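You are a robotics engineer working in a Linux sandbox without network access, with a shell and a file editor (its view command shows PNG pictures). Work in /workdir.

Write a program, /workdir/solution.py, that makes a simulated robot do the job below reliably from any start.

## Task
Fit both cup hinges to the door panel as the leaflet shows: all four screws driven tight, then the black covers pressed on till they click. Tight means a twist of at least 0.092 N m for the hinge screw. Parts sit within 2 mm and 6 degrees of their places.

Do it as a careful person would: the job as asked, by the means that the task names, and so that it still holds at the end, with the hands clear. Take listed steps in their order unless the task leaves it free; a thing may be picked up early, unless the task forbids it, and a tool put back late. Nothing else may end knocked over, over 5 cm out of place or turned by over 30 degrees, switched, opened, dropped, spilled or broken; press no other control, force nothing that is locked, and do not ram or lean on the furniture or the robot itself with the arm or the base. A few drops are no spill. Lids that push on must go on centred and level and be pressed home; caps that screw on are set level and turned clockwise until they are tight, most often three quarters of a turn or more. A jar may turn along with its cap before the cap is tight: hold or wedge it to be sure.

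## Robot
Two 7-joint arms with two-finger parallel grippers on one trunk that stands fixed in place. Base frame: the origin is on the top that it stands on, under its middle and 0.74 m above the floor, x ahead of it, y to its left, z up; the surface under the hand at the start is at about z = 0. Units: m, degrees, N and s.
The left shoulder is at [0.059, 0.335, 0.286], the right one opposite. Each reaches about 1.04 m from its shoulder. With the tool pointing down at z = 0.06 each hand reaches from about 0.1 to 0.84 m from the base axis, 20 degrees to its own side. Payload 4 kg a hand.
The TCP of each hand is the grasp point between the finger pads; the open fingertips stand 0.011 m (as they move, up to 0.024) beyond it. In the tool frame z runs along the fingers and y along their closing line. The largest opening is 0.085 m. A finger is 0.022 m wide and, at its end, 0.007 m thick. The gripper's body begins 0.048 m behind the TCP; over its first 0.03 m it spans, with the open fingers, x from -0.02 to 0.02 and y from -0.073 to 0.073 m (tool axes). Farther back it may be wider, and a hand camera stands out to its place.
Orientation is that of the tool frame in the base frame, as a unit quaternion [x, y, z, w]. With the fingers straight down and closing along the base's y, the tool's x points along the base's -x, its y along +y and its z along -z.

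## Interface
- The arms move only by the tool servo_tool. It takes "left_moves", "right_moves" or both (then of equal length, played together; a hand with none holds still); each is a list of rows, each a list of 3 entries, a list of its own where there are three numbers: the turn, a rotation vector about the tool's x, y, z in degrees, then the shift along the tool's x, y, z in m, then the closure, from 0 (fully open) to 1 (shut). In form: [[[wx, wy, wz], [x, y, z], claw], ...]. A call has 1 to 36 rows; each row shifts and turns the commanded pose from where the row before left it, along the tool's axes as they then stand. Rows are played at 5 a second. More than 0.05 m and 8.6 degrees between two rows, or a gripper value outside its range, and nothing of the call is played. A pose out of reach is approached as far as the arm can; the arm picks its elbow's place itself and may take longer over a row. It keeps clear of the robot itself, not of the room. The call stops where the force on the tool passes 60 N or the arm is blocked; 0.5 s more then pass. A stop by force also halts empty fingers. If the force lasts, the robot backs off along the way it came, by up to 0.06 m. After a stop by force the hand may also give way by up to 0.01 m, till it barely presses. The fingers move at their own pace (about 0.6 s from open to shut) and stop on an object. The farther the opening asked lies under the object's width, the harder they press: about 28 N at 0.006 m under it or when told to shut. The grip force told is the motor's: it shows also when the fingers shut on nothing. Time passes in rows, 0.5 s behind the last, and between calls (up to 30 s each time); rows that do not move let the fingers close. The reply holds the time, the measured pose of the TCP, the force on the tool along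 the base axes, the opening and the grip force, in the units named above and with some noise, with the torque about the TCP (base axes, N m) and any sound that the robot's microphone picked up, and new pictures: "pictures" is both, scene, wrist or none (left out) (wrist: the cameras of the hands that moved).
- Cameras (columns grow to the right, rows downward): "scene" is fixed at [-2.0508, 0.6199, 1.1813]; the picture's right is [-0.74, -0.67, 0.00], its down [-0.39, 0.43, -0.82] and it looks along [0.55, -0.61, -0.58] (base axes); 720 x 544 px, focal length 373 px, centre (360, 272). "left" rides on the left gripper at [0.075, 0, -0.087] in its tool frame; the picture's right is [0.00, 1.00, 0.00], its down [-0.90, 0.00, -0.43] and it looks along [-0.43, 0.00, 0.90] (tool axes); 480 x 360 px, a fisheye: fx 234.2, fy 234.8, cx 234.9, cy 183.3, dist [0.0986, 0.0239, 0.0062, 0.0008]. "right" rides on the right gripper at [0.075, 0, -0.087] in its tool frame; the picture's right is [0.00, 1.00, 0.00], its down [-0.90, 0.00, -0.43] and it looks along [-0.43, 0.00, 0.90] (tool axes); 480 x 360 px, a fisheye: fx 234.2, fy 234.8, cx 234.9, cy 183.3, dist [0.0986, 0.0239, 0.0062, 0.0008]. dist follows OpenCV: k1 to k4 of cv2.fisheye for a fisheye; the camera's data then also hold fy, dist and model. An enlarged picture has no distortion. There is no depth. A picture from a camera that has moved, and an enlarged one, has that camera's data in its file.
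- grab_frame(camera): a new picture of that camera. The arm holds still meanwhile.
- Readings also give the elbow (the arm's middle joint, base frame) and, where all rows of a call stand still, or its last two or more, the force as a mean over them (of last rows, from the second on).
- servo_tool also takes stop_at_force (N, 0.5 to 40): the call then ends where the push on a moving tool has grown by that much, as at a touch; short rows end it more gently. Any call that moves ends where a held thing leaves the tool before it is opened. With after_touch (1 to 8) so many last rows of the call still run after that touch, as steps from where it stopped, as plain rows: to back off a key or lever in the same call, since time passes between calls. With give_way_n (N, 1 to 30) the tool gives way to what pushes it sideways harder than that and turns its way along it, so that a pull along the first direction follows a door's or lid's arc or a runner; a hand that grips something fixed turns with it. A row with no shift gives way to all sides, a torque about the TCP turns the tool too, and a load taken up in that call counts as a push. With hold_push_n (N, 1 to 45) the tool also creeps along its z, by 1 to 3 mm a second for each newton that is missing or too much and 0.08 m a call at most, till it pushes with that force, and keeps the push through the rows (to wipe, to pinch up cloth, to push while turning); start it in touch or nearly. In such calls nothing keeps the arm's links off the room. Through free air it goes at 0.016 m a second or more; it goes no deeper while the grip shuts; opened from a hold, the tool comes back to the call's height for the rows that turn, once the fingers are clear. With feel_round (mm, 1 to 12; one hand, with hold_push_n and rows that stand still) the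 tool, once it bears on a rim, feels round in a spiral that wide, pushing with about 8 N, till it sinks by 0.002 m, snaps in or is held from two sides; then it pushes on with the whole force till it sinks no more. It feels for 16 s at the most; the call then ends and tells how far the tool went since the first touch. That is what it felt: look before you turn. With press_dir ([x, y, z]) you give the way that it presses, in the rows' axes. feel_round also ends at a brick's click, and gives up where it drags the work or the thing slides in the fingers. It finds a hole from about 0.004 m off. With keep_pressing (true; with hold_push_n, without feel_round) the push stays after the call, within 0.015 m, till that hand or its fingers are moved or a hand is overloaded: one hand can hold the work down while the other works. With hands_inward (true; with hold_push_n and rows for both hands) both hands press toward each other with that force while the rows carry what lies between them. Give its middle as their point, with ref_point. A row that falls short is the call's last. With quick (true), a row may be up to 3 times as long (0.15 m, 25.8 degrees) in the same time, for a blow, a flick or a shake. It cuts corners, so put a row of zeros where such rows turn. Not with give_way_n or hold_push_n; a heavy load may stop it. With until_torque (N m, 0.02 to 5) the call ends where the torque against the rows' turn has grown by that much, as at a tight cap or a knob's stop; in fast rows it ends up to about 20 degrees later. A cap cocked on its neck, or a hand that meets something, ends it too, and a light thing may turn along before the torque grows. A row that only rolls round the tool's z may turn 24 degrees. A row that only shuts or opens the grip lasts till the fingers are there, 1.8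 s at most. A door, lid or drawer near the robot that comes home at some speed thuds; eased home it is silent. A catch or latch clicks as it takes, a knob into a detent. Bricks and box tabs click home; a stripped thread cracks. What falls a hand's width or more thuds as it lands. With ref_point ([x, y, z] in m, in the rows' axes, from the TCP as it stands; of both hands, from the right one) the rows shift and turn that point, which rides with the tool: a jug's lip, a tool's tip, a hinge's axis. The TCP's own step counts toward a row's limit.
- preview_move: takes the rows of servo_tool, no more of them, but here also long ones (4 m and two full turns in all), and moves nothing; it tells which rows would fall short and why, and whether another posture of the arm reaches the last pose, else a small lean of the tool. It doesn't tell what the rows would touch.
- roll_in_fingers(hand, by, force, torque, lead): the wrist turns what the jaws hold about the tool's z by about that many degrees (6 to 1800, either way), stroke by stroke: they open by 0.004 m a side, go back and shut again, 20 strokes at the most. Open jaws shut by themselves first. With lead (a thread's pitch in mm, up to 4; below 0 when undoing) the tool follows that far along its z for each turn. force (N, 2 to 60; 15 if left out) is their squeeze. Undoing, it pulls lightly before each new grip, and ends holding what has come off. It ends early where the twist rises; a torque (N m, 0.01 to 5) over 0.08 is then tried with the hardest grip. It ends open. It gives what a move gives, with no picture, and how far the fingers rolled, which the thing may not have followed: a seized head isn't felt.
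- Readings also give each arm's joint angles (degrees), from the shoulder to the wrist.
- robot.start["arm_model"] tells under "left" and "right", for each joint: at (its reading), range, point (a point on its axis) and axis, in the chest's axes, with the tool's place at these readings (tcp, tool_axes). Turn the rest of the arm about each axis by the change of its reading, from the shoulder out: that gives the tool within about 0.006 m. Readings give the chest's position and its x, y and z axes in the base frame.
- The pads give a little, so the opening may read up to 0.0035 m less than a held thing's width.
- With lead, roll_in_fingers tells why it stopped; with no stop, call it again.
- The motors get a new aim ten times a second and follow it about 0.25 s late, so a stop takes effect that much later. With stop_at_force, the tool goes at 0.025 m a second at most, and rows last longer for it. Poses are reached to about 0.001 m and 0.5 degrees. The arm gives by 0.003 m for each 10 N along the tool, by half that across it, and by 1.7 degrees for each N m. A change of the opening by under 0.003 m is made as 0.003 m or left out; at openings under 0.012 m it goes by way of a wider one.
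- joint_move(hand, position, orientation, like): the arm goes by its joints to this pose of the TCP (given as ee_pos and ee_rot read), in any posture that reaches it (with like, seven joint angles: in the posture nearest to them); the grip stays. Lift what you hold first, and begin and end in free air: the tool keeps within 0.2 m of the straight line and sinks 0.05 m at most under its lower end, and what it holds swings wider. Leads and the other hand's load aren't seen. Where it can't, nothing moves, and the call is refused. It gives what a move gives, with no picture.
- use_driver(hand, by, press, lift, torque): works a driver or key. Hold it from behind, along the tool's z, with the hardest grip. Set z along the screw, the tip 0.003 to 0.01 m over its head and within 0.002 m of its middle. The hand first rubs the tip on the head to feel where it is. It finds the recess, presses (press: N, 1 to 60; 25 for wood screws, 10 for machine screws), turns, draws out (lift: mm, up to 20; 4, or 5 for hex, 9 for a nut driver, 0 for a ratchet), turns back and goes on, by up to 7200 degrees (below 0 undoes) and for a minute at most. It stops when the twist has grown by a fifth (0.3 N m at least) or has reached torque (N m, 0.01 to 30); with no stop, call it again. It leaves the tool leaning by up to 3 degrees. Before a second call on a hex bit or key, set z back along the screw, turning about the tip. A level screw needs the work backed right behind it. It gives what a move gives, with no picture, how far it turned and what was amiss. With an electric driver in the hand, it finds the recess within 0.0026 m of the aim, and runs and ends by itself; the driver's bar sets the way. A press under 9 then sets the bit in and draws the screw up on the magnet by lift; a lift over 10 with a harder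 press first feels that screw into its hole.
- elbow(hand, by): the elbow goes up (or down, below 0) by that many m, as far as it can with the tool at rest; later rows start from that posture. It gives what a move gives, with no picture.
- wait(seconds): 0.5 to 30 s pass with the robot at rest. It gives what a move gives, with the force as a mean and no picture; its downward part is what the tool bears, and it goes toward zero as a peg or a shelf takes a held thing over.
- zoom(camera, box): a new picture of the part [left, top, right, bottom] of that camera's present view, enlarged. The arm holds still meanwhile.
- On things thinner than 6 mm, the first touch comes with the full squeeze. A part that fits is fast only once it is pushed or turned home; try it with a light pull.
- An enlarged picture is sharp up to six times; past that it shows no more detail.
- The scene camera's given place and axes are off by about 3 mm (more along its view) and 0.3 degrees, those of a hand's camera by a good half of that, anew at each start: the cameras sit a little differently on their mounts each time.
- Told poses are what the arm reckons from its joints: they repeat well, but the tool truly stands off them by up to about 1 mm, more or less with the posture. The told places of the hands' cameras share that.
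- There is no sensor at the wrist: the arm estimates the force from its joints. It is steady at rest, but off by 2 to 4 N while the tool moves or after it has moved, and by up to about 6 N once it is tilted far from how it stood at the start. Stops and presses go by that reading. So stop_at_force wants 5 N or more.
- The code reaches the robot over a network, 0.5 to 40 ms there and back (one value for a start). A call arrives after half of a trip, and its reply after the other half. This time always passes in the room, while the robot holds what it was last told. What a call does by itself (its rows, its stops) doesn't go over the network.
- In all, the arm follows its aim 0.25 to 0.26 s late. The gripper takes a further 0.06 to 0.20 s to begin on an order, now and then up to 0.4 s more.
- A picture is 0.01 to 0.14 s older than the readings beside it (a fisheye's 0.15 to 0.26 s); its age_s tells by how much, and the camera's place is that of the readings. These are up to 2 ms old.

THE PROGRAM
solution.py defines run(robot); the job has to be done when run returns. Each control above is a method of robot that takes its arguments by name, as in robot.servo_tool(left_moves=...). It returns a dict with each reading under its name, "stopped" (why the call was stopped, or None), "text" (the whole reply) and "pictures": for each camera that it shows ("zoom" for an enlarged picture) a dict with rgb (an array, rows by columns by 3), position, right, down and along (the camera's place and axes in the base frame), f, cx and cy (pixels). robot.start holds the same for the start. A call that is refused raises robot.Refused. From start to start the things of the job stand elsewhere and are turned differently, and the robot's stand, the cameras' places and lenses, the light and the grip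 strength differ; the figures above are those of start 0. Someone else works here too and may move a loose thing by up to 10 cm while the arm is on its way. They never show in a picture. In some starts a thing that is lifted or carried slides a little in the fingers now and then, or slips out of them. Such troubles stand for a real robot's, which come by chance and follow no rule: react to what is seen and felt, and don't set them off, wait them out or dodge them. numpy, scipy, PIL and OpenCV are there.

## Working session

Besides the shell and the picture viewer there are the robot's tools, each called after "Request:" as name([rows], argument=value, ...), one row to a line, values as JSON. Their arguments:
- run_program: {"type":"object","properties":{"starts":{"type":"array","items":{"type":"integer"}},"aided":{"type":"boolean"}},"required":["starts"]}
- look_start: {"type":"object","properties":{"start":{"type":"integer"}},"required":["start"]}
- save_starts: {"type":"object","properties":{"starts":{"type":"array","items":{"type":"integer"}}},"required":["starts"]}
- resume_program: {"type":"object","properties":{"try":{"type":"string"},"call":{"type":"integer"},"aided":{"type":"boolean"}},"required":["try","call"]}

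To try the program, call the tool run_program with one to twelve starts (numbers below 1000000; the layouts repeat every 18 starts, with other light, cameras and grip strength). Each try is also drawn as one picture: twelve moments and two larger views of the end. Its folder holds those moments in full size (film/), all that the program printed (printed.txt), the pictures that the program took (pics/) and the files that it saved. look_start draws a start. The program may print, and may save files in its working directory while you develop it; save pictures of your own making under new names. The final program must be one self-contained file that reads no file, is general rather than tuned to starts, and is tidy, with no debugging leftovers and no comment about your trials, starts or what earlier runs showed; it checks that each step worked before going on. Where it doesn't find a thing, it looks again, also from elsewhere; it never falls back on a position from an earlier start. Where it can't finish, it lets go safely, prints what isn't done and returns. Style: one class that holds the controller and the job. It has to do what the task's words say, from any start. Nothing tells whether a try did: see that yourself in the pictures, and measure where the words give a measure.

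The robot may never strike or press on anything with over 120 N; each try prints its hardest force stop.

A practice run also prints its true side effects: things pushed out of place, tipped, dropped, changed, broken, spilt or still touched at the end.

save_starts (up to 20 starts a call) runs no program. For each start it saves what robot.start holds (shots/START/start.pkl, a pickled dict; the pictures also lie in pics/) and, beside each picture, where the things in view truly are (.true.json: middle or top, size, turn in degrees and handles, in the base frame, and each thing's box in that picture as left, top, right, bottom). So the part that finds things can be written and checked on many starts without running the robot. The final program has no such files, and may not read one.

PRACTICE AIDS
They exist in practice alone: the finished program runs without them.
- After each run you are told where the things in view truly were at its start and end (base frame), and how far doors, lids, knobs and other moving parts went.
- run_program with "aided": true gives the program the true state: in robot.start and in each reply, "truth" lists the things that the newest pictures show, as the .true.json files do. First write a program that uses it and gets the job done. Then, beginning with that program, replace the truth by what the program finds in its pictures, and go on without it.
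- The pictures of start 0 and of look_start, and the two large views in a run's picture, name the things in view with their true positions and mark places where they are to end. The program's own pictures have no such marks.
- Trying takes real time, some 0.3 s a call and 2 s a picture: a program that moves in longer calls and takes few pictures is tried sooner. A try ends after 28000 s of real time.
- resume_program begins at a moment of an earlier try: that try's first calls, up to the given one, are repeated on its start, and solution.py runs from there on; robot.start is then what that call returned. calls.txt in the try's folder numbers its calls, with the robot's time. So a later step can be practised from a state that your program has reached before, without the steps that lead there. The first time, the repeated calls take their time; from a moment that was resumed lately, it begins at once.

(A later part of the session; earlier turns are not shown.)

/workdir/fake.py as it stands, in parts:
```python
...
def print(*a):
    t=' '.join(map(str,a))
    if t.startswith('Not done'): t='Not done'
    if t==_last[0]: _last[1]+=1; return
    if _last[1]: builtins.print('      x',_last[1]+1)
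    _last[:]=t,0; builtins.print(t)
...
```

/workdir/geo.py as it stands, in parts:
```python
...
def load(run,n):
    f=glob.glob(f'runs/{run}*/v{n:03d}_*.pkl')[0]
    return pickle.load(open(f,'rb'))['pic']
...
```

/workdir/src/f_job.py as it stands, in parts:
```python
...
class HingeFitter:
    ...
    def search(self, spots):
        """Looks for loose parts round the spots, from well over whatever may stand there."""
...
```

Request:
run_program(starts=[208,209,210,211,212,213,214,215,216,217,218,219], aided=false)

```text
start 208: the program ran to its end; ended at 1078 s after 621 calls; force stops 0; side effects: none; picture: runs/056_start208/film.png
truly, at the start (base frame, m): laminated door panel middle [0.386, 0.063, 0.009], turned -84.0 degrees; cup hinge middle [0.4, -0.195, 0.038], turned -17.0 degrees; cup hinge middle [0.556, -0.211, 0.038], turned 119.0 degrees; hinge screw middle [0.293, -0.193, 0.003], turned -23.0 degrees; hinge screw middle [0.129, 0.133, 0.003], turned -103.0 degrees; hinge screw middle [0.203, -0.168, 0.003], turned 28.0 degrees; hinge screw middle [0.15, -0.045, 0.003], turned 135.0 degrees; hinge cover middle [0.218, -0.055, 0.005], turned -157.0 degrees; hinge cover middle [0.278, -0.18, 0.005], turned -113.0 degrees; electric cross screwdriver middle [0.43, 0.282, 0.159], turned 0.0 degrees; way bar (green end pushed in: it drives in; red: o middle [0.43, 0.277, 0.108], slid to 0.005 (shut -0.005, open 0.005); door hinges leaflet middle [0.622, 0.091, 0.133], turned -88.0 degrees; electric cross screwdriver shaft middle [0.43, 0.283, 0.055], turned to -0.0 degrees (shut 0.0, open 360.0); tool block middle [0.43, 0.283, 0.035], turned 0.0 degrees; plywood drawer bottom middle [0.472, -0.37, 0.084], turned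 -90.0 degrees; long divider middle [0.403, -0.37, 0.032], turned -90.0 degrees
truly, at the end (base frame, m): laminated door panel middle [0.384, 0.062, 0.009], turned -84.0 degrees; cup hinge middle [0.471, -0.014, 0.044], turned -84.0 degrees; cup hinge middle [0.452, 0.155, 0.044], turned -83.0 degrees; hinge screw middle [0.44, 0.177, 0.015], turned 76.0 degrees; hinge screw middle [0.445, 0.132, 0.015], turned 136.0 degrees; hinge screw middle [0.464, -0.037, 0.015], turned 137.0 degrees; hinge screw middle [0.459, 0.008, 0.015], turned 134.0 degrees; hinge cover middle [0.443, 0.154, 0.023], turned 97.0 degrees; hinge cover middle [0.461, -0.015, 0.023], turned 95.0 degrees; oak drawer front middle [0.239, -0.615, 0.031], turned -90.0 degrees; left drawer side middle [0.381, -0.78, 0.031], turned -92.0 degrees; short divider middle [0.295, -0.37, 0.032], turned -90.0 degrees; short divider middle [0.331, -0.37, 0.032], turned -90.0 degrees; short divider middle [0.367, -0.37, 0.032], turned -90.0 degrees; plywood drawer bottom middle [0.472, -0.37, 0.084], turned -90.0 degrees; long divider middle [0.403, -0.37, 0.032], turned -90.0 degrees
truly, parts that move: way bar (green end pushed in: it drives in; red: o slides from -5 (shut) to 5 (open) mm: 5 at the start, 5 to 5 on the way, 5 at the end; electric cross screwdriver shaft turns from 0 (shut) to 360 (open) degrees: -0 at the start, -7806.7 to -0 on the way, -7806.7 at the end
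Trying to set the right screw of the right hinge: the screw did not go in.

start 209: the program ran to its end; ended at 969 s after 576 calls; force stops 0; side effects: none; picture: runs/056_start209/film.png
truly, at the start (base frame, m): laminated door panel middle [0.348, 0.057, 0.009], turned -83.0 degrees; cup hinge middle [0.287, -0.184, 0.038], turned -146.0 degrees; cup hinge middle [0.467, -0.23, 0.038], turned -9.0 degrees; hinge screw middle [0.181, -0.205, 0.003], turned 165.0 degrees; hinge screw middle [0.167, -0.094, 0.003], turned 110.0 degrees; hinge screw middle [0.098, 0.051, 0.004], turned -8.0 degrees; hinge screw middle [0.396, -0.145, 0.003], turned -161.0 degrees; hinge cover middle [0.2, -0.079, 0.005], turned -92.0 degrees; hinge cover middle [0.119, -0.074, 0.005], turned -23.0 degrees; plywood drawer bottom middle [0.472, -0.37, 0.084], turned -90.0 degrees; electric cross screwdriver middle [0.43, 0.282, 0.159], turned 0.0 degrees; way bar (green end pushed in: it drives in; red: o middle [0.43, 0.277, 0.108], slid to 0.005 (shut -0.005, open 0.005); long divider middle [0.439, -0.37, 0.032], turned -90.0 degrees; door hinges leaflet middle [0.607, 0.153, 0.133], turned -88.0 degrees; long divider middle [0.403, -0.37, 0.032], turned -90.0 degrees; short divider middle [0.367, -0.37, 0.032], turned -90.0 degrees
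truly, at the end (base frame, m): laminated door panel middle [0.347, 0.055, 0.009], turned -83.0 degrees; cup hinge middle [0.414, 0.148, 0.044], turned -84.0 degrees; cup hinge middle [0.434, -0.02, 0.044], turned -84.0 degrees; hinge screw middle [0.422, 0.001, 0.015], turned 134.0 degrees; hinge screw middle [0.402, 0.17, 0.015], turned 137.0 degrees; hinge screw middle [0.407, 0.125, 0.015], turned 136.0 degrees; hinge cover middle [0.425, -0.021, 0.023], turned -84.0 degrees; hinge cover middle [0.405, 0.147, 0.023], turned -84.0 degrees; oak drawer front middle [0.239, -0.615, 0.031], turned -90.0 degrees; left drawer side middle [0.381, -0.78, 0.031], turned -92.0 degrees; short divider middle [0.295, -0.37, 0.032], turned -90.0 degrees; short divider middle [0.331, -0.37, 0.032], turned -90.0 degrees; short divider middle [0.367, -0.37, 0.032], turned -90.0 degrees; electric cross screwdriver middle [0.431, 0.284, 0.159], turned 0.0 degrees; plywood drawer bottom middle [0.472, -0.37, 0.084], turned -90.0 degrees; long divider middle [0.403, -0.37, 0.032], turned -90.0 degrees
truly, parts that move: way bar (green end pushed in: it drives in; red: o slides from -5 (shut) to 5 (open) mm: 5 at the start, 5 to 5 on the way, 5 at the end; electric cross screwdriver shaft turns from 0 (shut) to 360 (open) degrees: -0 at the start, -7737.1 to -0 on the way, -7737.1 at the end

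start 210: the program ran to its end; ended at 1036 s after 596 calls; force stops 0; side effects: none; picture: runs/056_start210/film.png
truly, at the start (base frame, m): laminated door panel middle [0.344, 0.069, 0.009], turned -91.0 degrees; cup hinge middle [0.478, -0.229, 0.038], turned 0.0 degrees; cup hinge middle [0.316, -0.223, 0.038], turned 77.0 degrees; hinge screw middle [0.282, -0.132, 0.004], turned 156.0 degrees; hinge screw middle [0.096, 0.115, 0.003], turned 41.0 degrees; hinge screw middle [0.232, -0.234, 0.003], turned 47.0 degrees; hinge screw middle [0.162, -0.123, 0.003], turned -87.0 degrees; hinge cover middle [0.213, -0.162, 0.005], turned 88.0 degrees; hinge cover middle [0.409, -0.159, 0.005], turned 148.0 degrees; electric cross screwdriver middle [0.43, 0.282, 0.159], turned 0.0 degrees; plywood drawer bottom middle [0.472, -0.37, 0.084], turned -90.0 degrees; way bar (green end pushed in: it drives in; red: o middle [0.43, 0.277, 0.108], slid to 0.005 (shut -0.005, open 0.005); long divider middle [0.439, -0.37, 0.032], turned -90.0 degrees; long divider middle [0.403, -0.37, 0.032], turned -90.0 degrees; door hinges leaflet middle [0.613, 0.068, 0.133], turned -86.0 degrees; tool block middle [0.43, 0.283, 0.035], turned 0.0 degrees
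truly, at the end (base frame, m): laminated door panel middle [0.343, 0.068, 0.009], turned -92.0 degrees; cup hinge middle [0.418, -0.019, 0.044], turned -92.0 degrees; cup hinge middle [0.422, 0.151, 0.044], turned -91.0 degrees; hinge screw middle [0.408, -0.042, 0.015], turned 112.0 degrees; hinge screw middle [0.414, 0.173, 0.015], turned 160.0 degrees; hinge screw middle [0.409, 0.003, 0.015], turned 160.0 degrees; hinge screw middle [0.412, 0.128, 0.015], turned 128.0 degrees; hinge cover middle [0.409, -0.019, 0.023], turned 88.0 degrees; hinge cover middle [0.413, 0.151, 0.023], turned 89.0 degrees; oak drawer front middle [0.239, -0.615, 0.031], turned -90.0 degrees; left drawer side middle [0.381, -0.78, 0.031], turned -92.0 degrees; short divider middle [0.295, -0.37, 0.032], turned -90.0 degrees; short divider middle [0.331, -0.37, 0.032], turned -90.0 degrees; short divider middle [0.367, -0.37, 0.032], turned -90.0 degrees; plywood drawer bottom middle [0.472, -0.37, 0.084], turned -90.0 degrees; electric cross screwdriver middle [0.428, 0.28, 0.159], turned 14.0 degrees
truly, parts that move: way bar (green end pushed in: it drives in; red: o slides from -5 (shut) to 5 (open) mm: 5 at the start, 5 to 5 on the way, 5 at the end; electric cross screwdriver shaft turns from 0 (shut) to 360 (open) degrees: 0 at the start, -7453.4 to 0 on the way, -7453.4 at the end

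start 211: the program ran to its end; ended at 1085 s after 648 calls; force stops 0; side effects: none; picture: runs/056_start211/film.png
truly, at the start (base frame, m): laminated door panel middle [0.371, 0.142, 0.009], turned -94.0 degrees; cup hinge middle [0.189, 0.039, 0.038], turned 120.0 degrees; cup hinge middle [0.57, -0.125, 0.038], turned -34.0 degrees; hinge screw middle [0.196, -0.03, 0.003], turned 111.0 degrees; hinge screw middle [0.124, 0.057, 0.014], turned -91.0 degrees; hinge screw middle [0.216, -0.092, 0.003], turned 155.0 degrees; hinge screw middle [0.139, 0.177, 0.003], turned 175.0 degrees; hinge cover middle [0.121, 0.04, 0.005], turned -109.0 degrees; hinge cover middle [0.241, -0.167, 0.005], turned 19.0 degrees; electric cross screwdriver middle [0.43, 0.382, 0.159], turned 0.0 degrees; way bar (green end pushed in: it drives in; red: o middle [0.43, 0.377, 0.108], slid to 0.005 (shut -0.005, open 0.005); electric cross screwdriver shaft middle [0.43, 0.383, 0.055], turned to -0.0 degrees (shut 0.0, open 360.0); tool block middle [0.43, 0.383, 0.035], turned 0.0 degrees; plywood drawer bottom middle [0.472, -0.27, 0.084], turned -90.0 degrees; door hinges leaflet middle [0.608, 0.186, 0.133], turned -86.0 degrees; long divider middle [0.439, -0.27, 0.032], turned -90.0 degrees
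truly, at the end (base frame, m): laminated door panel middle [0.371, 0.14, 0.009], turned -94.0 degrees; cup hinge middle [0.455, 0.219, 0.044], turned -95.0 degrees; cup hinge middle [0.442, 0.05, 0.044], turned -94.0 degrees; hinge screw middle [0.447, 0.243, 0.015], turned -173.0 degrees; hinge screw middle [0.443, 0.198, 0.015], turned -142.0 degrees; hinge cover middle [0.445, 0.22, 0.023], turned -95.0 degrees; hinge cover middle [0.433, 0.051, 0.023], turned -94.0 degrees; oak drawer front middle [0.239, -0.515, 0.031], turned -90.0 degrees; left drawer side middle [0.381, -0.68, 0.031], turned -92.0 degrees; electric cross screwdriver middle [0.431, 0.382, 0.159], turned 0.0 degrees; cross screwdriver middle [0.35, 0.463, 0.015], turned 0.0 degrees; way bar (green end pushed in: it drives in; red: o middle [0.429, 0.377, 0.108], slid to 0.005 (shut -0.005, open 0.005); electric cross screwdriver shaft middle [0.428, 0.383, 0.055], turned to -7586.6 degrees (shut 0.0, open 360.0); tool block middle [0.427, 0.383, 0.035], turned 0.0 degrees
truly, parts that move: way bar (green end pushed in: it drives in; red: o slides from -5 (shut) to 5 (open) mm: 5 at the start, 5 to 5 on the way, 5 at the end; electric cross screwdriver shaft turns from 0 (shut) to 360 (open) degrees: -0 at the start, -7586.6 to -0 on the way, -7586.6 at the end
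Trying to set the right screw of the left hinge: the screw slipped out of the fingers.

start 212: the program ran to its end; ended at 1316 s after 811 calls; force stops 0; side effects: none; picture: runs/056_start212/film.png
truly, at the start (base frame, m): laminated door panel middle [0.359, 0.072, 0.009], turned -87.0 degrees; cup hinge middle [0.242, -0.222, 0.038], turned -76.0 degrees; cup hinge middle [0.565, -0.221, 0.038], turned -43.0 degrees; hinge screw middle [0.128, -0.064, 0.003], turned 142.0 degrees; hinge screw middle [0.138, 0.05, 0.003], turned 154.0 degrees; hinge screw middle [0.182, -0.051, 0.003], turned -169.0 degrees; hinge screw middle [0.216, 0.146, 0.004], turned -12.0 degrees; hinge cover middle [0.255, -0.115, 0.005], turned 5.0 degrees; hinge cover middle [0.386, -0.171, 0.005], turned -175.0 degrees; plywood drawer bottom middle [0.472, -0.37, 0.084], turned -90.0 degrees; electric cross screwdriver middle [0.43, 0.282, 0.159], turned 0.0 degrees; long divider middle [0.439, -0.37, 0.032], turned -90.0 degrees; long divider middle [0.403, -0.37, 0.032], turned -90.0 degrees; way bar (green end pushed in: it drives in; red: o middle [0.43, 0.277, 0.108], slid to 0.005 (shut -0.005, open 0.005); short divider middle [0.367, -0.37, 0.032], turned -90.0 degrees; divider rack middle [0.385, -0.37, 0.013], turned -90.0 degrees
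truly, at the end (base frame, m): laminated door panel middle [0.359, 0.071, 0.009], turned -87.0 degrees; cup hinge middle [0.441, -0.01, 0.044], turned -87.0 degrees; cup hinge middle [0.432, 0.16, 0.044], turned -86.0 degrees; hinge screw middle [0.423, 0.137, 0.015], turned 165.0 degrees; hinge screw middle [0.421, 0.182, 0.015], turned 131.0 degrees; hinge cover middle [0.431, -0.01, 0.023], turned -87.0 degrees; hinge cover middle [0.422, 0.159, 0.023], turned 94.0 degrees; oak drawer front middle [0.239, -0.615, 0.031], turned -90.0 degrees; left drawer side middle [0.381, -0.78, 0.031], turned -92.0 degrees; short divider middle [0.295, -0.37, 0.032], turned -90.0 degrees; short divider middle [0.331, -0.37, 0.032], turned -90.0 degrees; short divider middle [0.367, -0.37, 0.032], turned -90.0 degrees; plywood drawer bottom middle [0.472, -0.37, 0.084], turned -90.0 degrees; electric cross screwdriver middle [0.431, 0.284, 0.159], turned 14.0 degrees; long divider middle [0.403, -0.37, 0.032], turned -90.0 degrees; cross screwdriver middle [0.35, 0.363, 0.015], turned 0.0 degrees
truly, parts that move: way bar (green end pushed in: it drives in; red: o slides from -5 (shut) to 5 (open) mm: 5 at the start, 5 to 5 on the way, 5 at the end; electric cross screwdriver shaft turns from 0 (shut) to 360 (open) degrees: -0 at the start, -7484.5 to -0 on the way, -7484.5 at the end
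Trying to set the left screw of the right hinge: the panel is not where it was seen.
Trying to set the left screw of the right hinge: the panel is not where it was seen.
Trying to set the left screw of the right hinge: the screw did not go in.
Trying to set the left screw of the right hinge: the panel is not where it was seen.
Trying to set the left screw of the right hinge: the screw did not go in.
Trying to set the left screw of the right hinge: the screw did not go in.
Trying to set the left screw of the right hinge: the screw did not go in.

start 213: the program ran to its end; ended at 1127 s after 654 calls; force stops 0; side effects: none; picture: runs/056_start213/film.png
truly, at the start (base frame, m): laminated door panel middle [0.335, 0.107, 0.009], turned -86.0 degrees; cup hinge middle [0.505, -0.15, 0.038], turned 161.0 degrees; cup hinge middle [0.24, -0.099, 0.038], turned 1.0 degrees; hinge screw middle [0.19, 0.337, 0.003], turned -23.0 degrees; hinge screw middle [0.187, -0.116, 0.003], turned 95.0 degrees; hinge screw middle [0.115, -0.079, 0.003], turned 162.0 degrees; hinge screw middle [0.113, -0.112, 0.003], turned 68.0 degrees; hinge cover middle [0.073, 0.068, 0.005], turned -107.0 degrees; hinge cover middle [0.141, -0.018, 0.005], turned -1.0 degrees; plywood drawer bottom middle [0.422, -0.32, 0.084], turned -90.0 degrees; electric cross screwdriver middle [0.38, 0.332, 0.159], turned 0.0 degrees; long divider middle [0.389, -0.32, 0.032], turned -90.0 degrees; door hinges leaflet middle [0.576, 0.11, 0.133], turned -89.0 degrees; long divider middle [0.353, -0.32, 0.032], turned -90.0 degrees; way bar (green end pushed in: it drives in; red: o middle [0.38, 0.327, 0.108], slid to 0.005 (shut -0.005, open 0.005); short divider middle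 [0.317, -0.32, 0.032], turned -90.0 degrees
truly, at the end (base frame, m): laminated door panel middle [0.333, 0.107, 0.009], turned -86.0 degrees; cup hinge middle [0.404, 0.198, 0.044], turned -86.0 degrees; cup hinge middle [0.417, 0.028, 0.044], turned -86.0 degrees; hinge screw middle [0.396, 0.175, 0.015], turned 135.0 degrees; hinge screw middle [0.409, 0.005, 0.015], turned 133.0 degrees; hinge screw middle [0.393, 0.22, 0.015], turned 164.0 degrees; hinge cover middle [0.408, 0.028, 0.023], turned -85.0 degrees; hinge cover middle [0.395, 0.197, 0.023], turned 94.0 degrees; oak drawer front middle [0.189, -0.565, 0.031], turned -90.0 degrees; left drawer side middle [0.331, -0.73, 0.031], turned -92.0 degrees; electric cross screwdriver middle [0.382, 0.333, 0.159], turned 0.0 degrees; cross screwdriver middle [0.3, 0.413, 0.015], turned 0.0 degrees; way bar (green end pushed in: it drives in; red: o middle [0.381, 0.328, 0.108], slid to 0.005 (shut -0.005, open 0.005); dovetailed drawer leaflet middle [0.589, -0.64, 0.133], turned -90.0 degrees; plywood drawer bottom middle [0.422, -0.32, 0.084], turned -90.0 degrees; short divider middle [0.281, -0.32, 0.032], turned -90.0 degrees
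truly, parts that move: way bar (green end pushed in: it drives in; red: o slides from -5 (shut) to 5 (open) mm: 5 at the start, 5 to 5 on the way, 5 at the end; electric cross screwdriver shaft turns from 0 (shut) to 360 (open) degrees: -0 at the start, -7856.4 to -0 on the way, -7856.4 at the end
Trying to fit the right hinge: the hinge slipped out of the fingers.

start 214: the program ran to its end; ended at 1216 s after 677 calls; force stops 0; side effects: none; picture: runs/056_start214/film.png
truly, at the start (base frame, m): laminated door panel middle [0.363, 0.071, 0.009], turned -88.0 degrees; cup hinge middle [0.166, -0.131, 0.038], turned -156.0 degrees; cup hinge middle [0.445, -0.14, 0.038], turned -95.0 degrees; hinge screw middle [0.138, 0.133, 0.004], turned 68.0 degrees; hinge screw middle [0.293, -0.133, 0.004], turned 47.0 degrees; hinge screw middle [0.323, -0.244, 0.004], turned -87.0 degrees; hinge cover middle [0.354, -0.174, 0.005], turned -88.0 degrees; electric cross screwdriver middle [0.43, 0.282, 0.159], turned 0.0 degrees; way bar (green end pushed in: it drives in; red: o middle [0.43, 0.277, 0.108], slid to 0.005 (shut -0.005, open 0.005); plywood drawer bottom middle [0.472, -0.37, 0.084], turned -90.0 degrees; electric cross screwdriver shaft middle [0.43, 0.283, 0.055], turned to -0.0 degrees (shut 0.0, open 360.0); tool block middle [0.43, 0.283, 0.035], turned 0.0 degrees; door hinges leaflet middle [0.629, 0.065, 0.133], turned -90.0 degrees; long divider middle [0.439, -0.37, 0.032], turned -90.0 degrees; long divider middle [0.403, -0.37, 0.032], turned -90.0 degrees; short divider middle [0.367, -0.37, 0.032], turned -90.0 degrees
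truly, at the end (base frame, m): laminated door panel middle [0.362, 0.07, 0.009], turned -89.0 degrees; cup hinge middle [0.437, 0.157, 0.044], turned -89.0 degrees; cup hinge middle [0.441, -0.013, 0.044], turned -89.0 degrees; hinge screw middle [0.428, 0.134, 0.015], turned 131.0 degrees; hinge screw middle [0.427, 0.179, 0.015], turned 71.0 degrees; hinge cover middle [0.432, -0.013, 0.023], turned -89.0 degrees; hinge cover middle [0.428, 0.157, 0.023], turned -89.0 degrees; oak drawer front middle [0.239, -0.615, 0.031], turned -90.0 degrees; left drawer side middle [0.381, -0.78, 0.031], turned -92.0 degrees; short divider middle [0.295, -0.37, 0.032], turned -90.0 degrees; short divider middle [0.331, -0.37, 0.032], turned -90.0 degrees; short divider middle [0.367, -0.37, 0.032], turned -90.0 degrees; plywood drawer bottom middle [0.472, -0.37, 0.084], turned -90.0 degrees; electric cross screwdriver middle [0.432, 0.281, 0.159], turned 0.0 degrees; long divider middle [0.403, -0.37, 0.032], turned -90.0 degrees; cross screwdriver middle [0.35, 0.363, 0.015], turned 0.0 degrees
truly, parts that move: way bar (green end pushed in: it drives in; red: o slides from -5 (shut) to 5 (open) mm: 5 at the start, 5 to 5 on the way, 5 at the end; electric cross screwdriver shaft turns from 0 (shut) to 360 (open) degrees: -0 at the start, -7545.2 to -0 on the way, -7545.2 at the end
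Trying to set the right screw of the left hinge: the fingers did not get hold of the screw.

start 215: the program ran to its end; ended at 1037 s after 603 calls; force stops 0; side effects: none; picture: runs/056_start215/film.png
truly, at the start (base frame, m): laminated door panel middle [0.355, 0.065, 0.009], turned -90.0 degrees; cup hinge middle [0.344, -0.209, 0.038], turned -94.0 degrees; cup hinge middle [0.409, -0.146, 0.038], turned 61.0 degrees; hinge screw middle [0.142, 0.149, 0.003], turned -104.0 degrees; hinge screw middle [0.218, -0.084, 0.003], turned -170.0 degrees; hinge screw middle [0.232, 0.191, 0.003], turned -26.0 degrees; hinge screw middle [0.171, -0.096, 0.003], turned 145.0 degrees; hinge cover middle [0.289, -0.15, 0.005], turned -1.0 degrees; hinge cover middle [0.096, -0.109, 0.005], turned -109.0 degrees; plywood drawer bottom middle [0.472, -0.37, 0.084], turned -90.0 degrees; long divider middle [0.439, -0.37, 0.032], turned -90.0 degrees; long divider middle [0.403, -0.37, 0.032], turned -90.0 degrees; short divider middle [0.367, -0.37, 0.032], turned -90.0 degrees; short divider middle [0.331, -0.37, 0.032], turned -90.0 degrees; divider rack middle [0.385, -0.37, 0.013], turned -90.0 degrees; electric cross screwdriver middle [0.43, 0.282, 0.159], turned 0.0 degrees
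truly, at the end (base frame, m): laminated door panel middle [0.355, 0.066, 0.009], turned -90.0 degrees; cup hinge middle [0.433, 0.151, 0.044], turned -89.0 degrees; cup hinge middle [0.433, -0.019, 0.044], turned -90.0 degrees; hinge screw middle [0.423, 0.128, 0.015], turned 160.0 degrees; hinge screw middle [0.423, 0.173, 0.015], turned 159.0 degrees; hinge cover middle [0.424, -0.019, 0.023], turned 90.0 degrees; hinge cover middle [0.423, 0.151, 0.023], turned -90.0 degrees; oak drawer front middle [0.239, -0.615, 0.031], turned -90.0 degrees; left drawer side middle [0.381, -0.78, 0.031], turned -92.0 degrees; short divider middle [0.295, -0.37, 0.032], turned -90.0 degrees; short divider middle [0.331, -0.37, 0.032], turned -90.0 degrees; short divider middle [0.367, -0.37, 0.032], turned -90.0 degrees; electric cross screwdriver middle [0.428, 0.281, 0.159], turned 0.0 degrees; plywood drawer bottom middle [0.472, -0.37, 0.084], turned -90.0 degrees; long divider middle [0.403, -0.37, 0.032], turned -90.0 degrees; cross screwdriver middle [0.35, 0.363, 0.015], turned 0.0 degrees
truly, parts that move: way bar (green end pushed in: it drives in; red: o slides from -5 (shut) to 5 (open) mm: 5 at the start, 5 to 5 on the way, 5 at the end; electric cross screwdriver shaft turns from 0 (shut) to 360 (open) degrees: -0 at the start, -7545.7 to -0 on the way, -7545.7 at the end

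start 216: the program ran to its end; ended at 5058 s after 2945 calls; force stops 0; side effects: none; picture: runs/056_start216/film.png
truly, at the start (base frame, m): laminated door panel middle [0.305, 0.115, 0.009], turned -90.0 degrees; cup hinge middle [0.303, -0.138, 0.038], turned 154.0 degrees; cup hinge middle [0.408, -0.087, 0.038], turned -86.0 degrees; hinge screw middle [0.079, 0.067, 0.004], turned -77.0 degrees; hinge screw middle [0.193, -0.195, 0.004], turned 51.0 degrees; hinge screw middle [0.107, -0.022, 0.003], turned 76.0 degrees; hinge screw middle [0.091, 0.038, 0.003], turned 84.0 degrees; hinge cover middle [0.098, -0.13, 0.005], turned 176.0 degrees; hinge cover middle [0.49, -0.203, 0.005], turned 146.0 degrees; plywood drawer bottom middle [0.422, -0.32, 0.084], turned -90.0 degrees; long divider middle [0.389, -0.32, 0.032], turned -90.0 degrees; long divider middle [0.353, -0.32, 0.032], turned -90.0 degrees; short divider middle [0.317, -0.32, 0.032], turned -90.0 degrees; divider rack middle [0.335, -0.32, 0.013], turned -90.0 degrees; short divider middle [0.281, -0.32, 0.032], turned -90.0 degrees; electric cross screwdriver middle [0.38, 0.332, 0.159], turned 0.0 degrees
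truly, at the end (base frame, m): laminated door panel middle [0.305, 0.115, 0.009], turned -90.0 degrees; cup hinge middle [0.384, 0.2, 0.044], turned -90.0 degrees; cup hinge middle [0.384, 0.03, 0.044], turned -91.0 degrees; hinge screw middle [0.373, 0.177, 0.026], turned -166.0 degrees; hinge screw middle [0.373, 0.007, 0.025], turned -119.0 degrees; hinge cover middle [0.098, -0.13, 0.005], turned 176.0 degrees; hinge cover middle [0.49, -0.203, 0.005], turned 146.0 degrees; oak drawer front middle [0.189, -0.565, 0.031], turned -90.0 degrees; left drawer side middle [0.331, -0.73, 0.031], turned -92.0 degrees; electric cross screwdriver middle [0.38, 0.332, 0.159], turned 0.0 degrees; cross screwdriver middle [0.3, 0.413, 0.015], turned 0.0 degrees; way bar (green end pushed in: it drives in; red: o middle [0.38, 0.327, 0.108], slid to 0.005 (shut -0.005, open 0.005); dovetailed drawer leaflet middle [0.589, -0.64, 0.133], turned -90.0 degrees; electric cross screwdriver shaft middle [0.38, 0.333, 0.055], turned to -0.0 degrees (shut 0.0, open 360.0); plywood drawer bottom middle [0.422, -0.32, 0.084], turned -90.0 degrees; short divider middle [0.245, -0.32, 0.032], turned -90.0 degrees
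truly, parts that move: way bar (green end pushed in: it drives in; red: o slides from -5 (shut) to 5 (open) mm: 5 at the start, 5 to 5 on the way, 5 at the end; electric cross screwdriver shaft turns from 0 (shut) to 360 (open) degrees: -0 at the start, -0 to -0 on the way, -0 at the end
Trying to set the left screw of the left hinge: no way to take the screw was found.
Trying to set the left screw of the left hinge: no way to take the screw was found.
Trying to set the left screw of the left hinge: no way to take the screw was found.
Trying to set the left screw of the left hinge: no loose screw was found.
Trying to set the left screw of the left hinge: no loose screw was found.
Trying to set the left screw of the left hinge: no way to take the screw was found.
Trying to set the left screw of the left hinge: no loose screw was found.
Trying to set the left screw of the left hinge: no loose screw was found.
Trying to set the left screw of the left hinge: no way to take the screw was found.
Trying to set the left screw of the left hinge: no loose screw was found.
Trying to set the left screw of the left hinge: no loose screw was found.
Not done: set the left screw of the left hinge.
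Not done: tighten the right screw of the right hinge.
Not done: tighten the left screw of the right hinge.
Not done: tighten the right screw of the left hinge.
Not done: tighten the left screw of the left hinge.
Not done: press the cover on the right hinge.
Not done: press the cover on the left hinge.

start 217: the program ran to its end; ended at 1332 s after 781 calls; force stops 0; side effects: none; picture: runs/056_start217/film.png
truly, at the start (base frame, m): laminated door panel middle [0.401, 0.049, 0.009], turned -91.0 degrees; cup hinge middle [0.108, 0.019, 0.038], turned -170.0 degrees; cup hinge middle [0.194, -0.11, 0.038], turned -120.0 degrees; hinge screw middle [0.171, 0.201, 0.004], turned -62.0 degrees; hinge screw middle [0.289, -0.131, 0.003], turned 123.0 degrees; hinge screw middle [0.268, 0.178, 0.003], turned -166.0 degrees; hinge screw middle [0.248, -0.134, 0.003], turned -145.0 degrees; hinge cover middle [0.375, -0.2, 0.005], turned 109.0 degrees; hinge cover middle [0.425, -0.199, 0.005], turned 88.0 degrees; door hinges leaflet middle [0.616, 0.046, 0.133], turned -90.0 degrees; plywood drawer bottom middle [0.472, -0.37, 0.084], turned -90.0 degrees; electric cross screwdriver middle [0.43, 0.282, 0.159], turned 0.0 degrees; short divider middle [0.367, -0.37, 0.032], turned -90.0 degrees; short divider middle [0.331, -0.37, 0.032], turned -90.0 degrees; long divider middle [0.403, -0.37, 0.032], turned -90.0 degrees; short divider middle [0.295, -0.37, 0.032], turned -90.0 degrees
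truly, at the end (base frame, m): laminated door panel middle [0.4, 0.05, 0.009], turned -91.0 degrees; cup hinge middle [0.479, 0.133, 0.044], turned -91.0 degrees; cup hinge middle [0.476, -0.037, 0.044], turned -90.0 degrees; hinge screw middle [0.469, 0.111, 0.015], turned 159.0 degrees; hinge screw middle [0.47, 0.156, 0.015], turned 158.0 degrees; hinge cover middle [0.47, 0.133, 0.023], turned 89.0 degrees; hinge cover middle [0.467, -0.037, 0.023], turned 90.0 degrees; oak drawer front middle [0.239, -0.615, 0.031], turned -90.0 degrees; left drawer side middle [0.381, -0.78, 0.031], turned -92.0 degrees; short divider middle [0.295, -0.37, 0.032], turned -90.0 degrees; short divider middle [0.331, -0.37, 0.032], turned -90.0 degrees; short divider middle [0.367, -0.37, 0.032], turned -90.0 degrees; plywood drawer bottom middle [0.472, -0.37, 0.084], turned -90.0 degrees; electric cross screwdriver middle [0.431, 0.283, 0.159], turned 0.0 degrees; long divider middle [0.403, -0.37, 0.032], turned -90.0 degrees; cross screwdriver middle [0.35, 0.363, 0.015], turned 0.0 degrees
truly, parts that move: way bar (green end pushed in: it drives in; red: o slides from -5 (shut) to 5 (open) mm: 5 at the start, 5 to 5 on the way, 5 at the end; electric cross screwdriver shaft turns from 0 (shut) to 360 (open) degrees: -0 at the start, -7655.7 to -0 on the way, -7655.7 at the end
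Trying to set the right screw of the right hinge: the screw did not go in.
Trying to set the right screw of the right hinge: the screw did not go in.
Trying to set the right screw of the right hinge: the screw did not go in.

start 218: the program ran to its end; ended at 1309 s after 762 calls; force stops 0; side effects: none; picture: runs/056_start218/film.png
truly, at the start (base frame, m): laminated door panel middle [0.349, 0.068, 0.009], turned -89.0 degrees; cup hinge middle [0.419, -0.21, 0.038], turned -72.0 degrees; cup hinge middle [0.49, -0.057, 0.038], turned -88.0 degrees; hinge screw middle [0.122, -0.051, 0.003], turned 157.0 degrees; hinge screw middle [0.1, -0.017, 0.003], turned -173.0 degrees; hinge screw middle [0.143, -0.182, 0.003], turned -69.0 degrees; hinge screw middle [0.168, -0.076, 0.003], turned 155.0 degrees; hinge cover middle [0.273, -0.167, 0.005], turned 10.0 degrees; hinge cover middle [0.124, 0.087, 0.005], turned -120.0 degrees; electric cross screwdriver middle [0.43, 0.282, 0.159], turned 0.0 degrees; way bar (green end pushed in: it drives in; red: o middle [0.43, 0.277, 0.108], slid to 0.005 (shut -0.005, open 0.005); electric cross screwdriver shaft middle [0.43, 0.283, 0.055], turned to -0.0 degrees (shut 0.0, open 360.0); tool block middle [0.43, 0.283, 0.035], turned 0.0 degrees; door hinges leaflet middle [0.629, 0.065, 0.133], turned -90.0 degrees; plywood drawer bottom middle [0.472, -0.37, 0.084], turned -90.0 degrees; cross screwdriver middle [0.35, 0.363, 0.015], turned 0.0 degrees
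truly, at the end (base frame, m): laminated door panel middle [0.351, 0.069, 0.009], turned -89.0 degrees; cup hinge middle [0.428, 0.155, 0.044], turned -89.0 degrees; cup hinge middle [0.43, -0.015, 0.044], turned -90.0 degrees; hinge screw middle [0.419, 0.132, 0.015], turned 128.0 degrees; hinge screw middle [0.418, 0.177, 0.015], turned -142.0 degrees; hinge cover middle [0.421, -0.015, 0.023], turned -90.0 degrees; hinge cover middle [0.419, 0.155, 0.023], turned -89.0 degrees; oak drawer front middle [0.239, -0.615, 0.031], turned -90.0 degrees; left drawer side middle [0.381, -0.78, 0.031], turned -92.0 degrees; short divider middle [0.295, -0.37, 0.032], turned -90.0 degrees; short divider middle [0.331, -0.37, 0.032], turned -90.0 degrees; short divider middle [0.367, -0.37, 0.032], turned -90.0 degrees; plywood drawer bottom middle [0.472, -0.37, 0.084], turned -90.0 degrees; electric cross screwdriver middle [0.431, 0.283, 0.159], turned 0.0 degrees; long divider middle [0.403, -0.37, 0.032], turned -90.0 degrees; cross screwdriver middle [0.35, 0.363, 0.015], turned 0.0 degrees
truly, parts that move: way bar (green end pushed in: it drives in; red: o slides from -5 (shut) to 5 (open) mm: 5 at the start, 5 to 5 on the way, 5 at the end; electric cross screwdriver shaft turns from 0 (shut) to 360 (open) degrees: -0 at the start, -7785.1 to -0 on the way, -7785.1 at the end
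Trying to set the left screw of the right hinge: the screw did not go in.
Trying to set the left screw of the right hinge: the screw did not go in.
Trying to set the left screw of the left hinge: the screw slipped out of the fingers.

start 219: the program ran to its end; ended at 1149 s after 632 calls; force stops 0; side effects: none; picture: runs/056_start219/film.png
truly, at the start (base frame, m): laminated door panel middle [0.391, 0.069, 0.009], turned -99.0 degrees; cup hinge middle [0.209, -0.101, 0.038], turned 69.0 degrees; cup hinge middle [0.531, -0.186, 0.038], turned -11.0 degrees; hinge screw middle [0.253, -0.166, 0.003], turned 67.0 degrees; hinge screw middle [0.14, 0.162, 0.003], turned 138.0 degrees; hinge screw middle [0.131, 0.045, 0.004], turned -82.0 degrees; hinge screw middle [0.295, 0.269, 0.004], turned 50.0 degrees; hinge cover middle [0.082, 0.077, 0.005], turned -77.0 degrees; hinge cover middle [0.201, -0.223, 0.005], turned -124.0 degrees; electric cross screwdriver middle [0.43, 0.282, 0.159], turned 0.0 degrees; way bar (green end pushed in: it drives in; red: o middle [0.43, 0.277, 0.108], slid to 0.005 (shut -0.005, open 0.005); electric cross screwdriver shaft middle [0.43, 0.283, 0.055], turned to -0.0 degrees (shut 0.0, open 360.0); door hinges leaflet middle [0.629, 0.065, 0.133], turned -90.0 degrees; tool block middle [0.43, 0.283, 0.035], turned 0.0 degrees; plywood drawer bottom middle [0.472, -0.37, 0.084], turned -90.0 degrees; long divider middle [0.439, -0.37, 0.032], turned -90.0 degrees
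truly, at the end (base frame, m): laminated door panel middle [0.391, 0.069, 0.009], turned -99.0 degrees; cup hinge middle [0.48, 0.142, 0.044], turned -98.0 degrees; cup hinge middle [0.455, -0.026, 0.044], turned -99.0 degrees; hinge screw middle [0.474, 0.165, 0.015], turned 151.0 degrees; hinge screw middle [0.468, 0.121, 0.015], turned 151.0 degrees; hinge screw middle [0.442, -0.047, 0.015], turned 121.0 degrees; hinge cover middle [0.471, 0.143, 0.023], turned 82.0 degrees; hinge cover middle [0.446, -0.025, 0.023], turned 81.0 degrees; oak drawer front middle [0.239, -0.615, 0.031], turned -90.0 degrees; left drawer side middle [0.381, -0.78, 0.031], turned -92.0 degrees; short divider middle [0.295, -0.37, 0.032], turned -90.0 degrees; short divider middle [0.331, -0.37, 0.032], turned -90.0 degrees; short divider middle [0.367, -0.37, 0.032], turned -90.0 degrees; plywood drawer bottom middle [0.472, -0.37, 0.084], turned -90.0 degrees; electric cross screwdriver middle [0.431, 0.283, 0.159], turned 0.0 degrees; long divider middle [0.403, -0.37, 0.032], turned -90.0 degrees
truly, parts that move: way bar (green end pushed in: it drives in; red: o slides from -5 (shut) to 5 (open) mm: 5 at the start, 5 to 5 on the way, 5 at the end; electric cross screwdriver shaft turns from 0 (shut) to 360 (open) degrees: -0 at the start, -7858.9 to -0 on the way, -7858.9 at the end
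```

```bash
cd /workdir; ls runs/056_start216/pics | wc -l; ls runs/056_start216/pics | sed -n '1,3p;100,103p'; wc -l runs/056_start216/calls.txt; sed -n '250,256p' runs/056_start216/calls.txt | cut -c1-200; cmp solution.py old/solution_056.py && echo same
```

```text
3164
000_left.json
000_left.png
000_right.json
1014_zoom.png
1015_zoom.json
1015_zoom.png
1019_left.json
2945 runs/056_start216/calls.txt
250 396.7 s servo_tool
251 396.7 s zoom
252 397.1 s zoom
253 397.1 s zoom
254 399.1 s servo_tool
255 401.0 s servo_tool
256 402.1 s servo_tool
same
```

View /workdir/runs/056_start216/film.png

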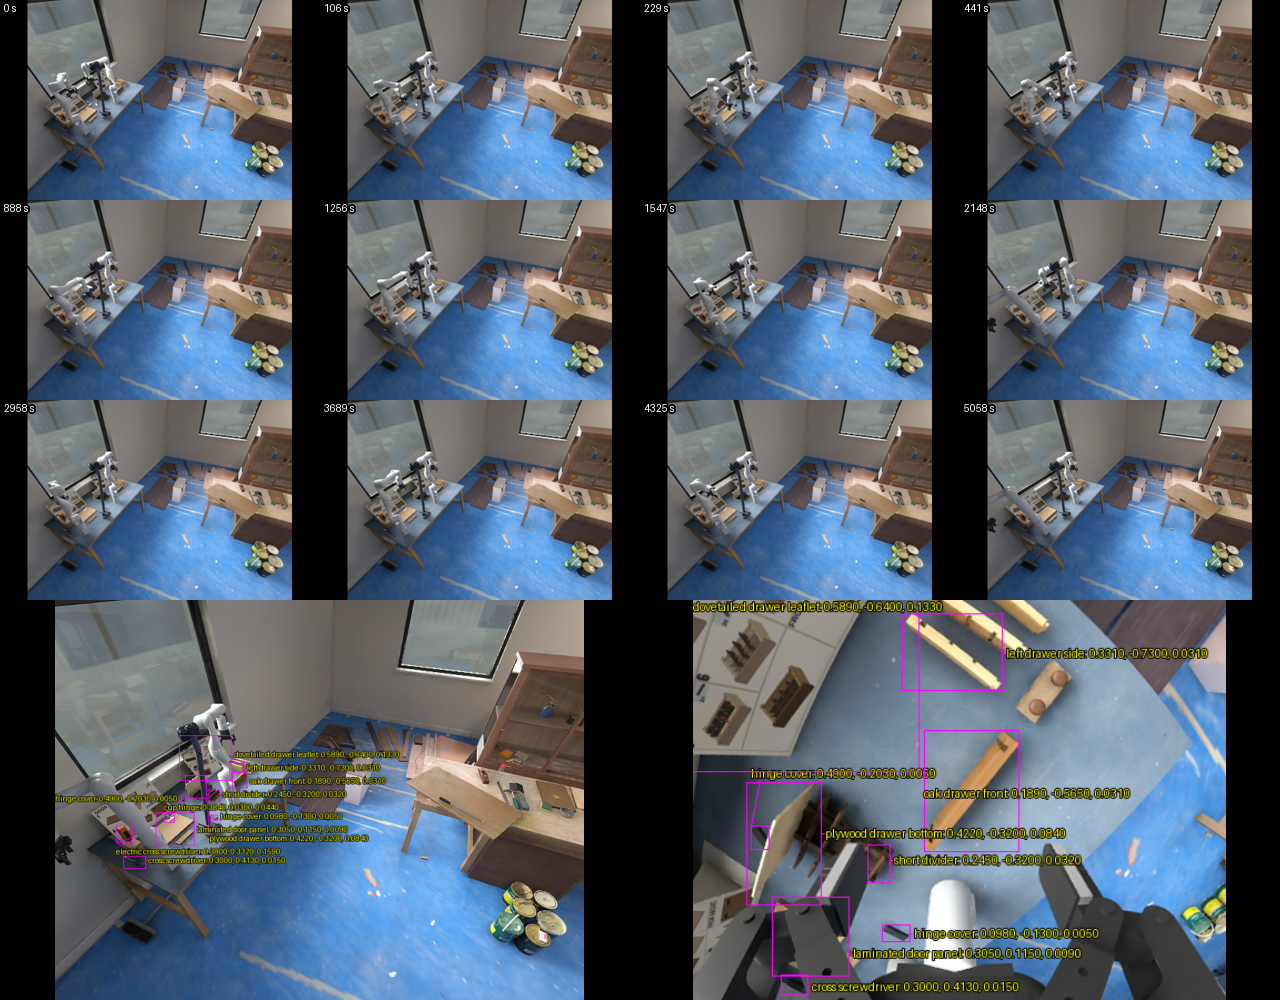

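```bash
cd /workdir && timeout 50 python - <<'E'
import glob,json,re,cv2,numpy as np
fs=sorted(glob.glob('runs/056_start216/pics/*_zoom.png'),key=lambda f:int(re.search(r'/(\d+)_',f)[1]))
sel=[]
for f in fs:
    n=int(re.search(r'/(\d+)_',f)[1])
    if not 170<n<900: continue
    j=json.load(open(f[:-3]+'json')); j=j.get('camera',j) if isinstance(j.get('camera'),dict) else j
    p=j.get('position')
    if p[2]<0.25: sel.append((n,f,p))
print(len(fs),len(sel))
sel=sel[:48]
ims=[]
for n,f,p in sel:
    im=cv2.resize(cv2.imread(f),(180,180),interpolation=cv2.INTER_AREA)
    cv2.putText(im,'%d (%d,%d)'%(n,p[0]*1000,p[1]*1000),(2,14),0,0.45,(0,255,255),1); ims.append(im)
while len(ims)%8: ims.append(np.zeros((180,180,3),np.uint8))
cv2.imwrite('pics/m216.png',np.vstack([np.hstack(ims[i:i+8]) for i in range(0,len(ims),8)]))
E
```

```text
1334 0
Traceback (most recent call last):
  File "<stdin>", line 17, in <module>
    return _nx.concatenate(arrs, 0, dtype=dtype, casting=casting)
           ~~~~~~~~~~~~~~~^^^^^^^^^^^^^^^^^^^^^^^^^^^^^^^^^^^^^^^
ValueError: need at least one array to concatenate
```

View /workdir/pics/m216.png

```text
The path /workdir/pics/m216.png does not exist. Please provide a valid path.
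```

```bash
cd /workdir && f=$(ls runs/056_start216/pics/*_zoom.json | head -1); cat $f | tr -d ' \n' | cut -c1-500; echo; timeout 50 python - <<'E'
import glob,json,re,cv2,numpy as np
num=lambda f:int(re.search(r'/(\d+)_[a-z]+\.png',f)[1])
fs=sorted(glob.glob('runs/056_start216/pics/*_zoom.png'),key=num)
sel=[]
for f in fs:
    j=json.load(open(f[:-3]+'json')); j=j.get('camera',j) if isinstance(j.get('camera'),dict) else j
    p=j.get('position')
    if 170<num(f) and p[2]-(0.74 if p[2]>0.74 else 0)<0.26: sel.append((num(f),f,p))
print(len(fs),len(sel),[num(f) for f in fs[:5]])
if not sel: sel=[(num(f),f,[0,0,0]) for f in fs[50:]]
ims=[]
for n,f,p in sel[:48]:
    im=cv2.resize(cv2.imread(f),(180,180),interpolation=cv2.INTER_AREA)
    cv2.putText(im,'%d (%d,%d,%d)'%(n,*[c*1000 for c in p]),(2,14),0,0.42,(0,255,255),1); ims.append(im)
while len(ims)%8: ims.append(np.zeros((180,180,3),np.uint8))
cv2.imwrite('pics/m216.png',np.vstack([np.hstack(ims[i:i+8]) for i in range(0,len(ims),8)]))
E
```

```text
{"position":[0.3053,-0.6902,0.438],"right":[-0.8166,-0.5772,-0.0039],"down":[-0.5232,0.7372,0.4275],"along":[-0.2439,0.3511,-0.904],"f":1141.8,"cx":771.5,"cy":-32.0,"age_s":0.185}

1334 106 [12, 13, 18, 19, 32]
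```

View /workdir/pics/m216.png

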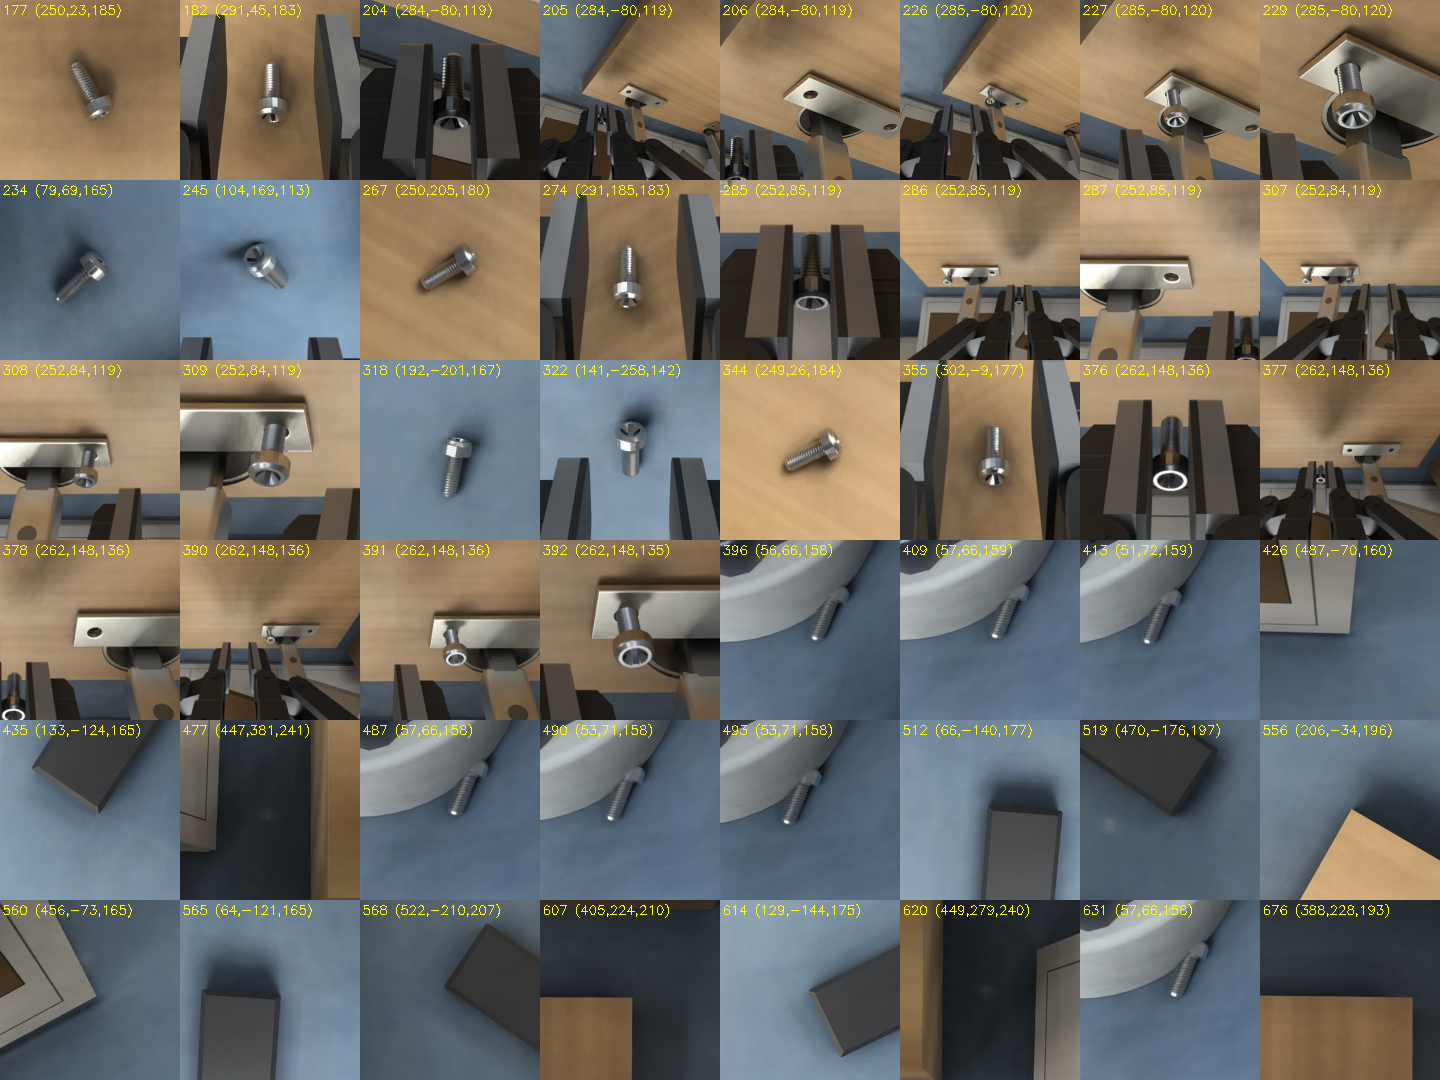

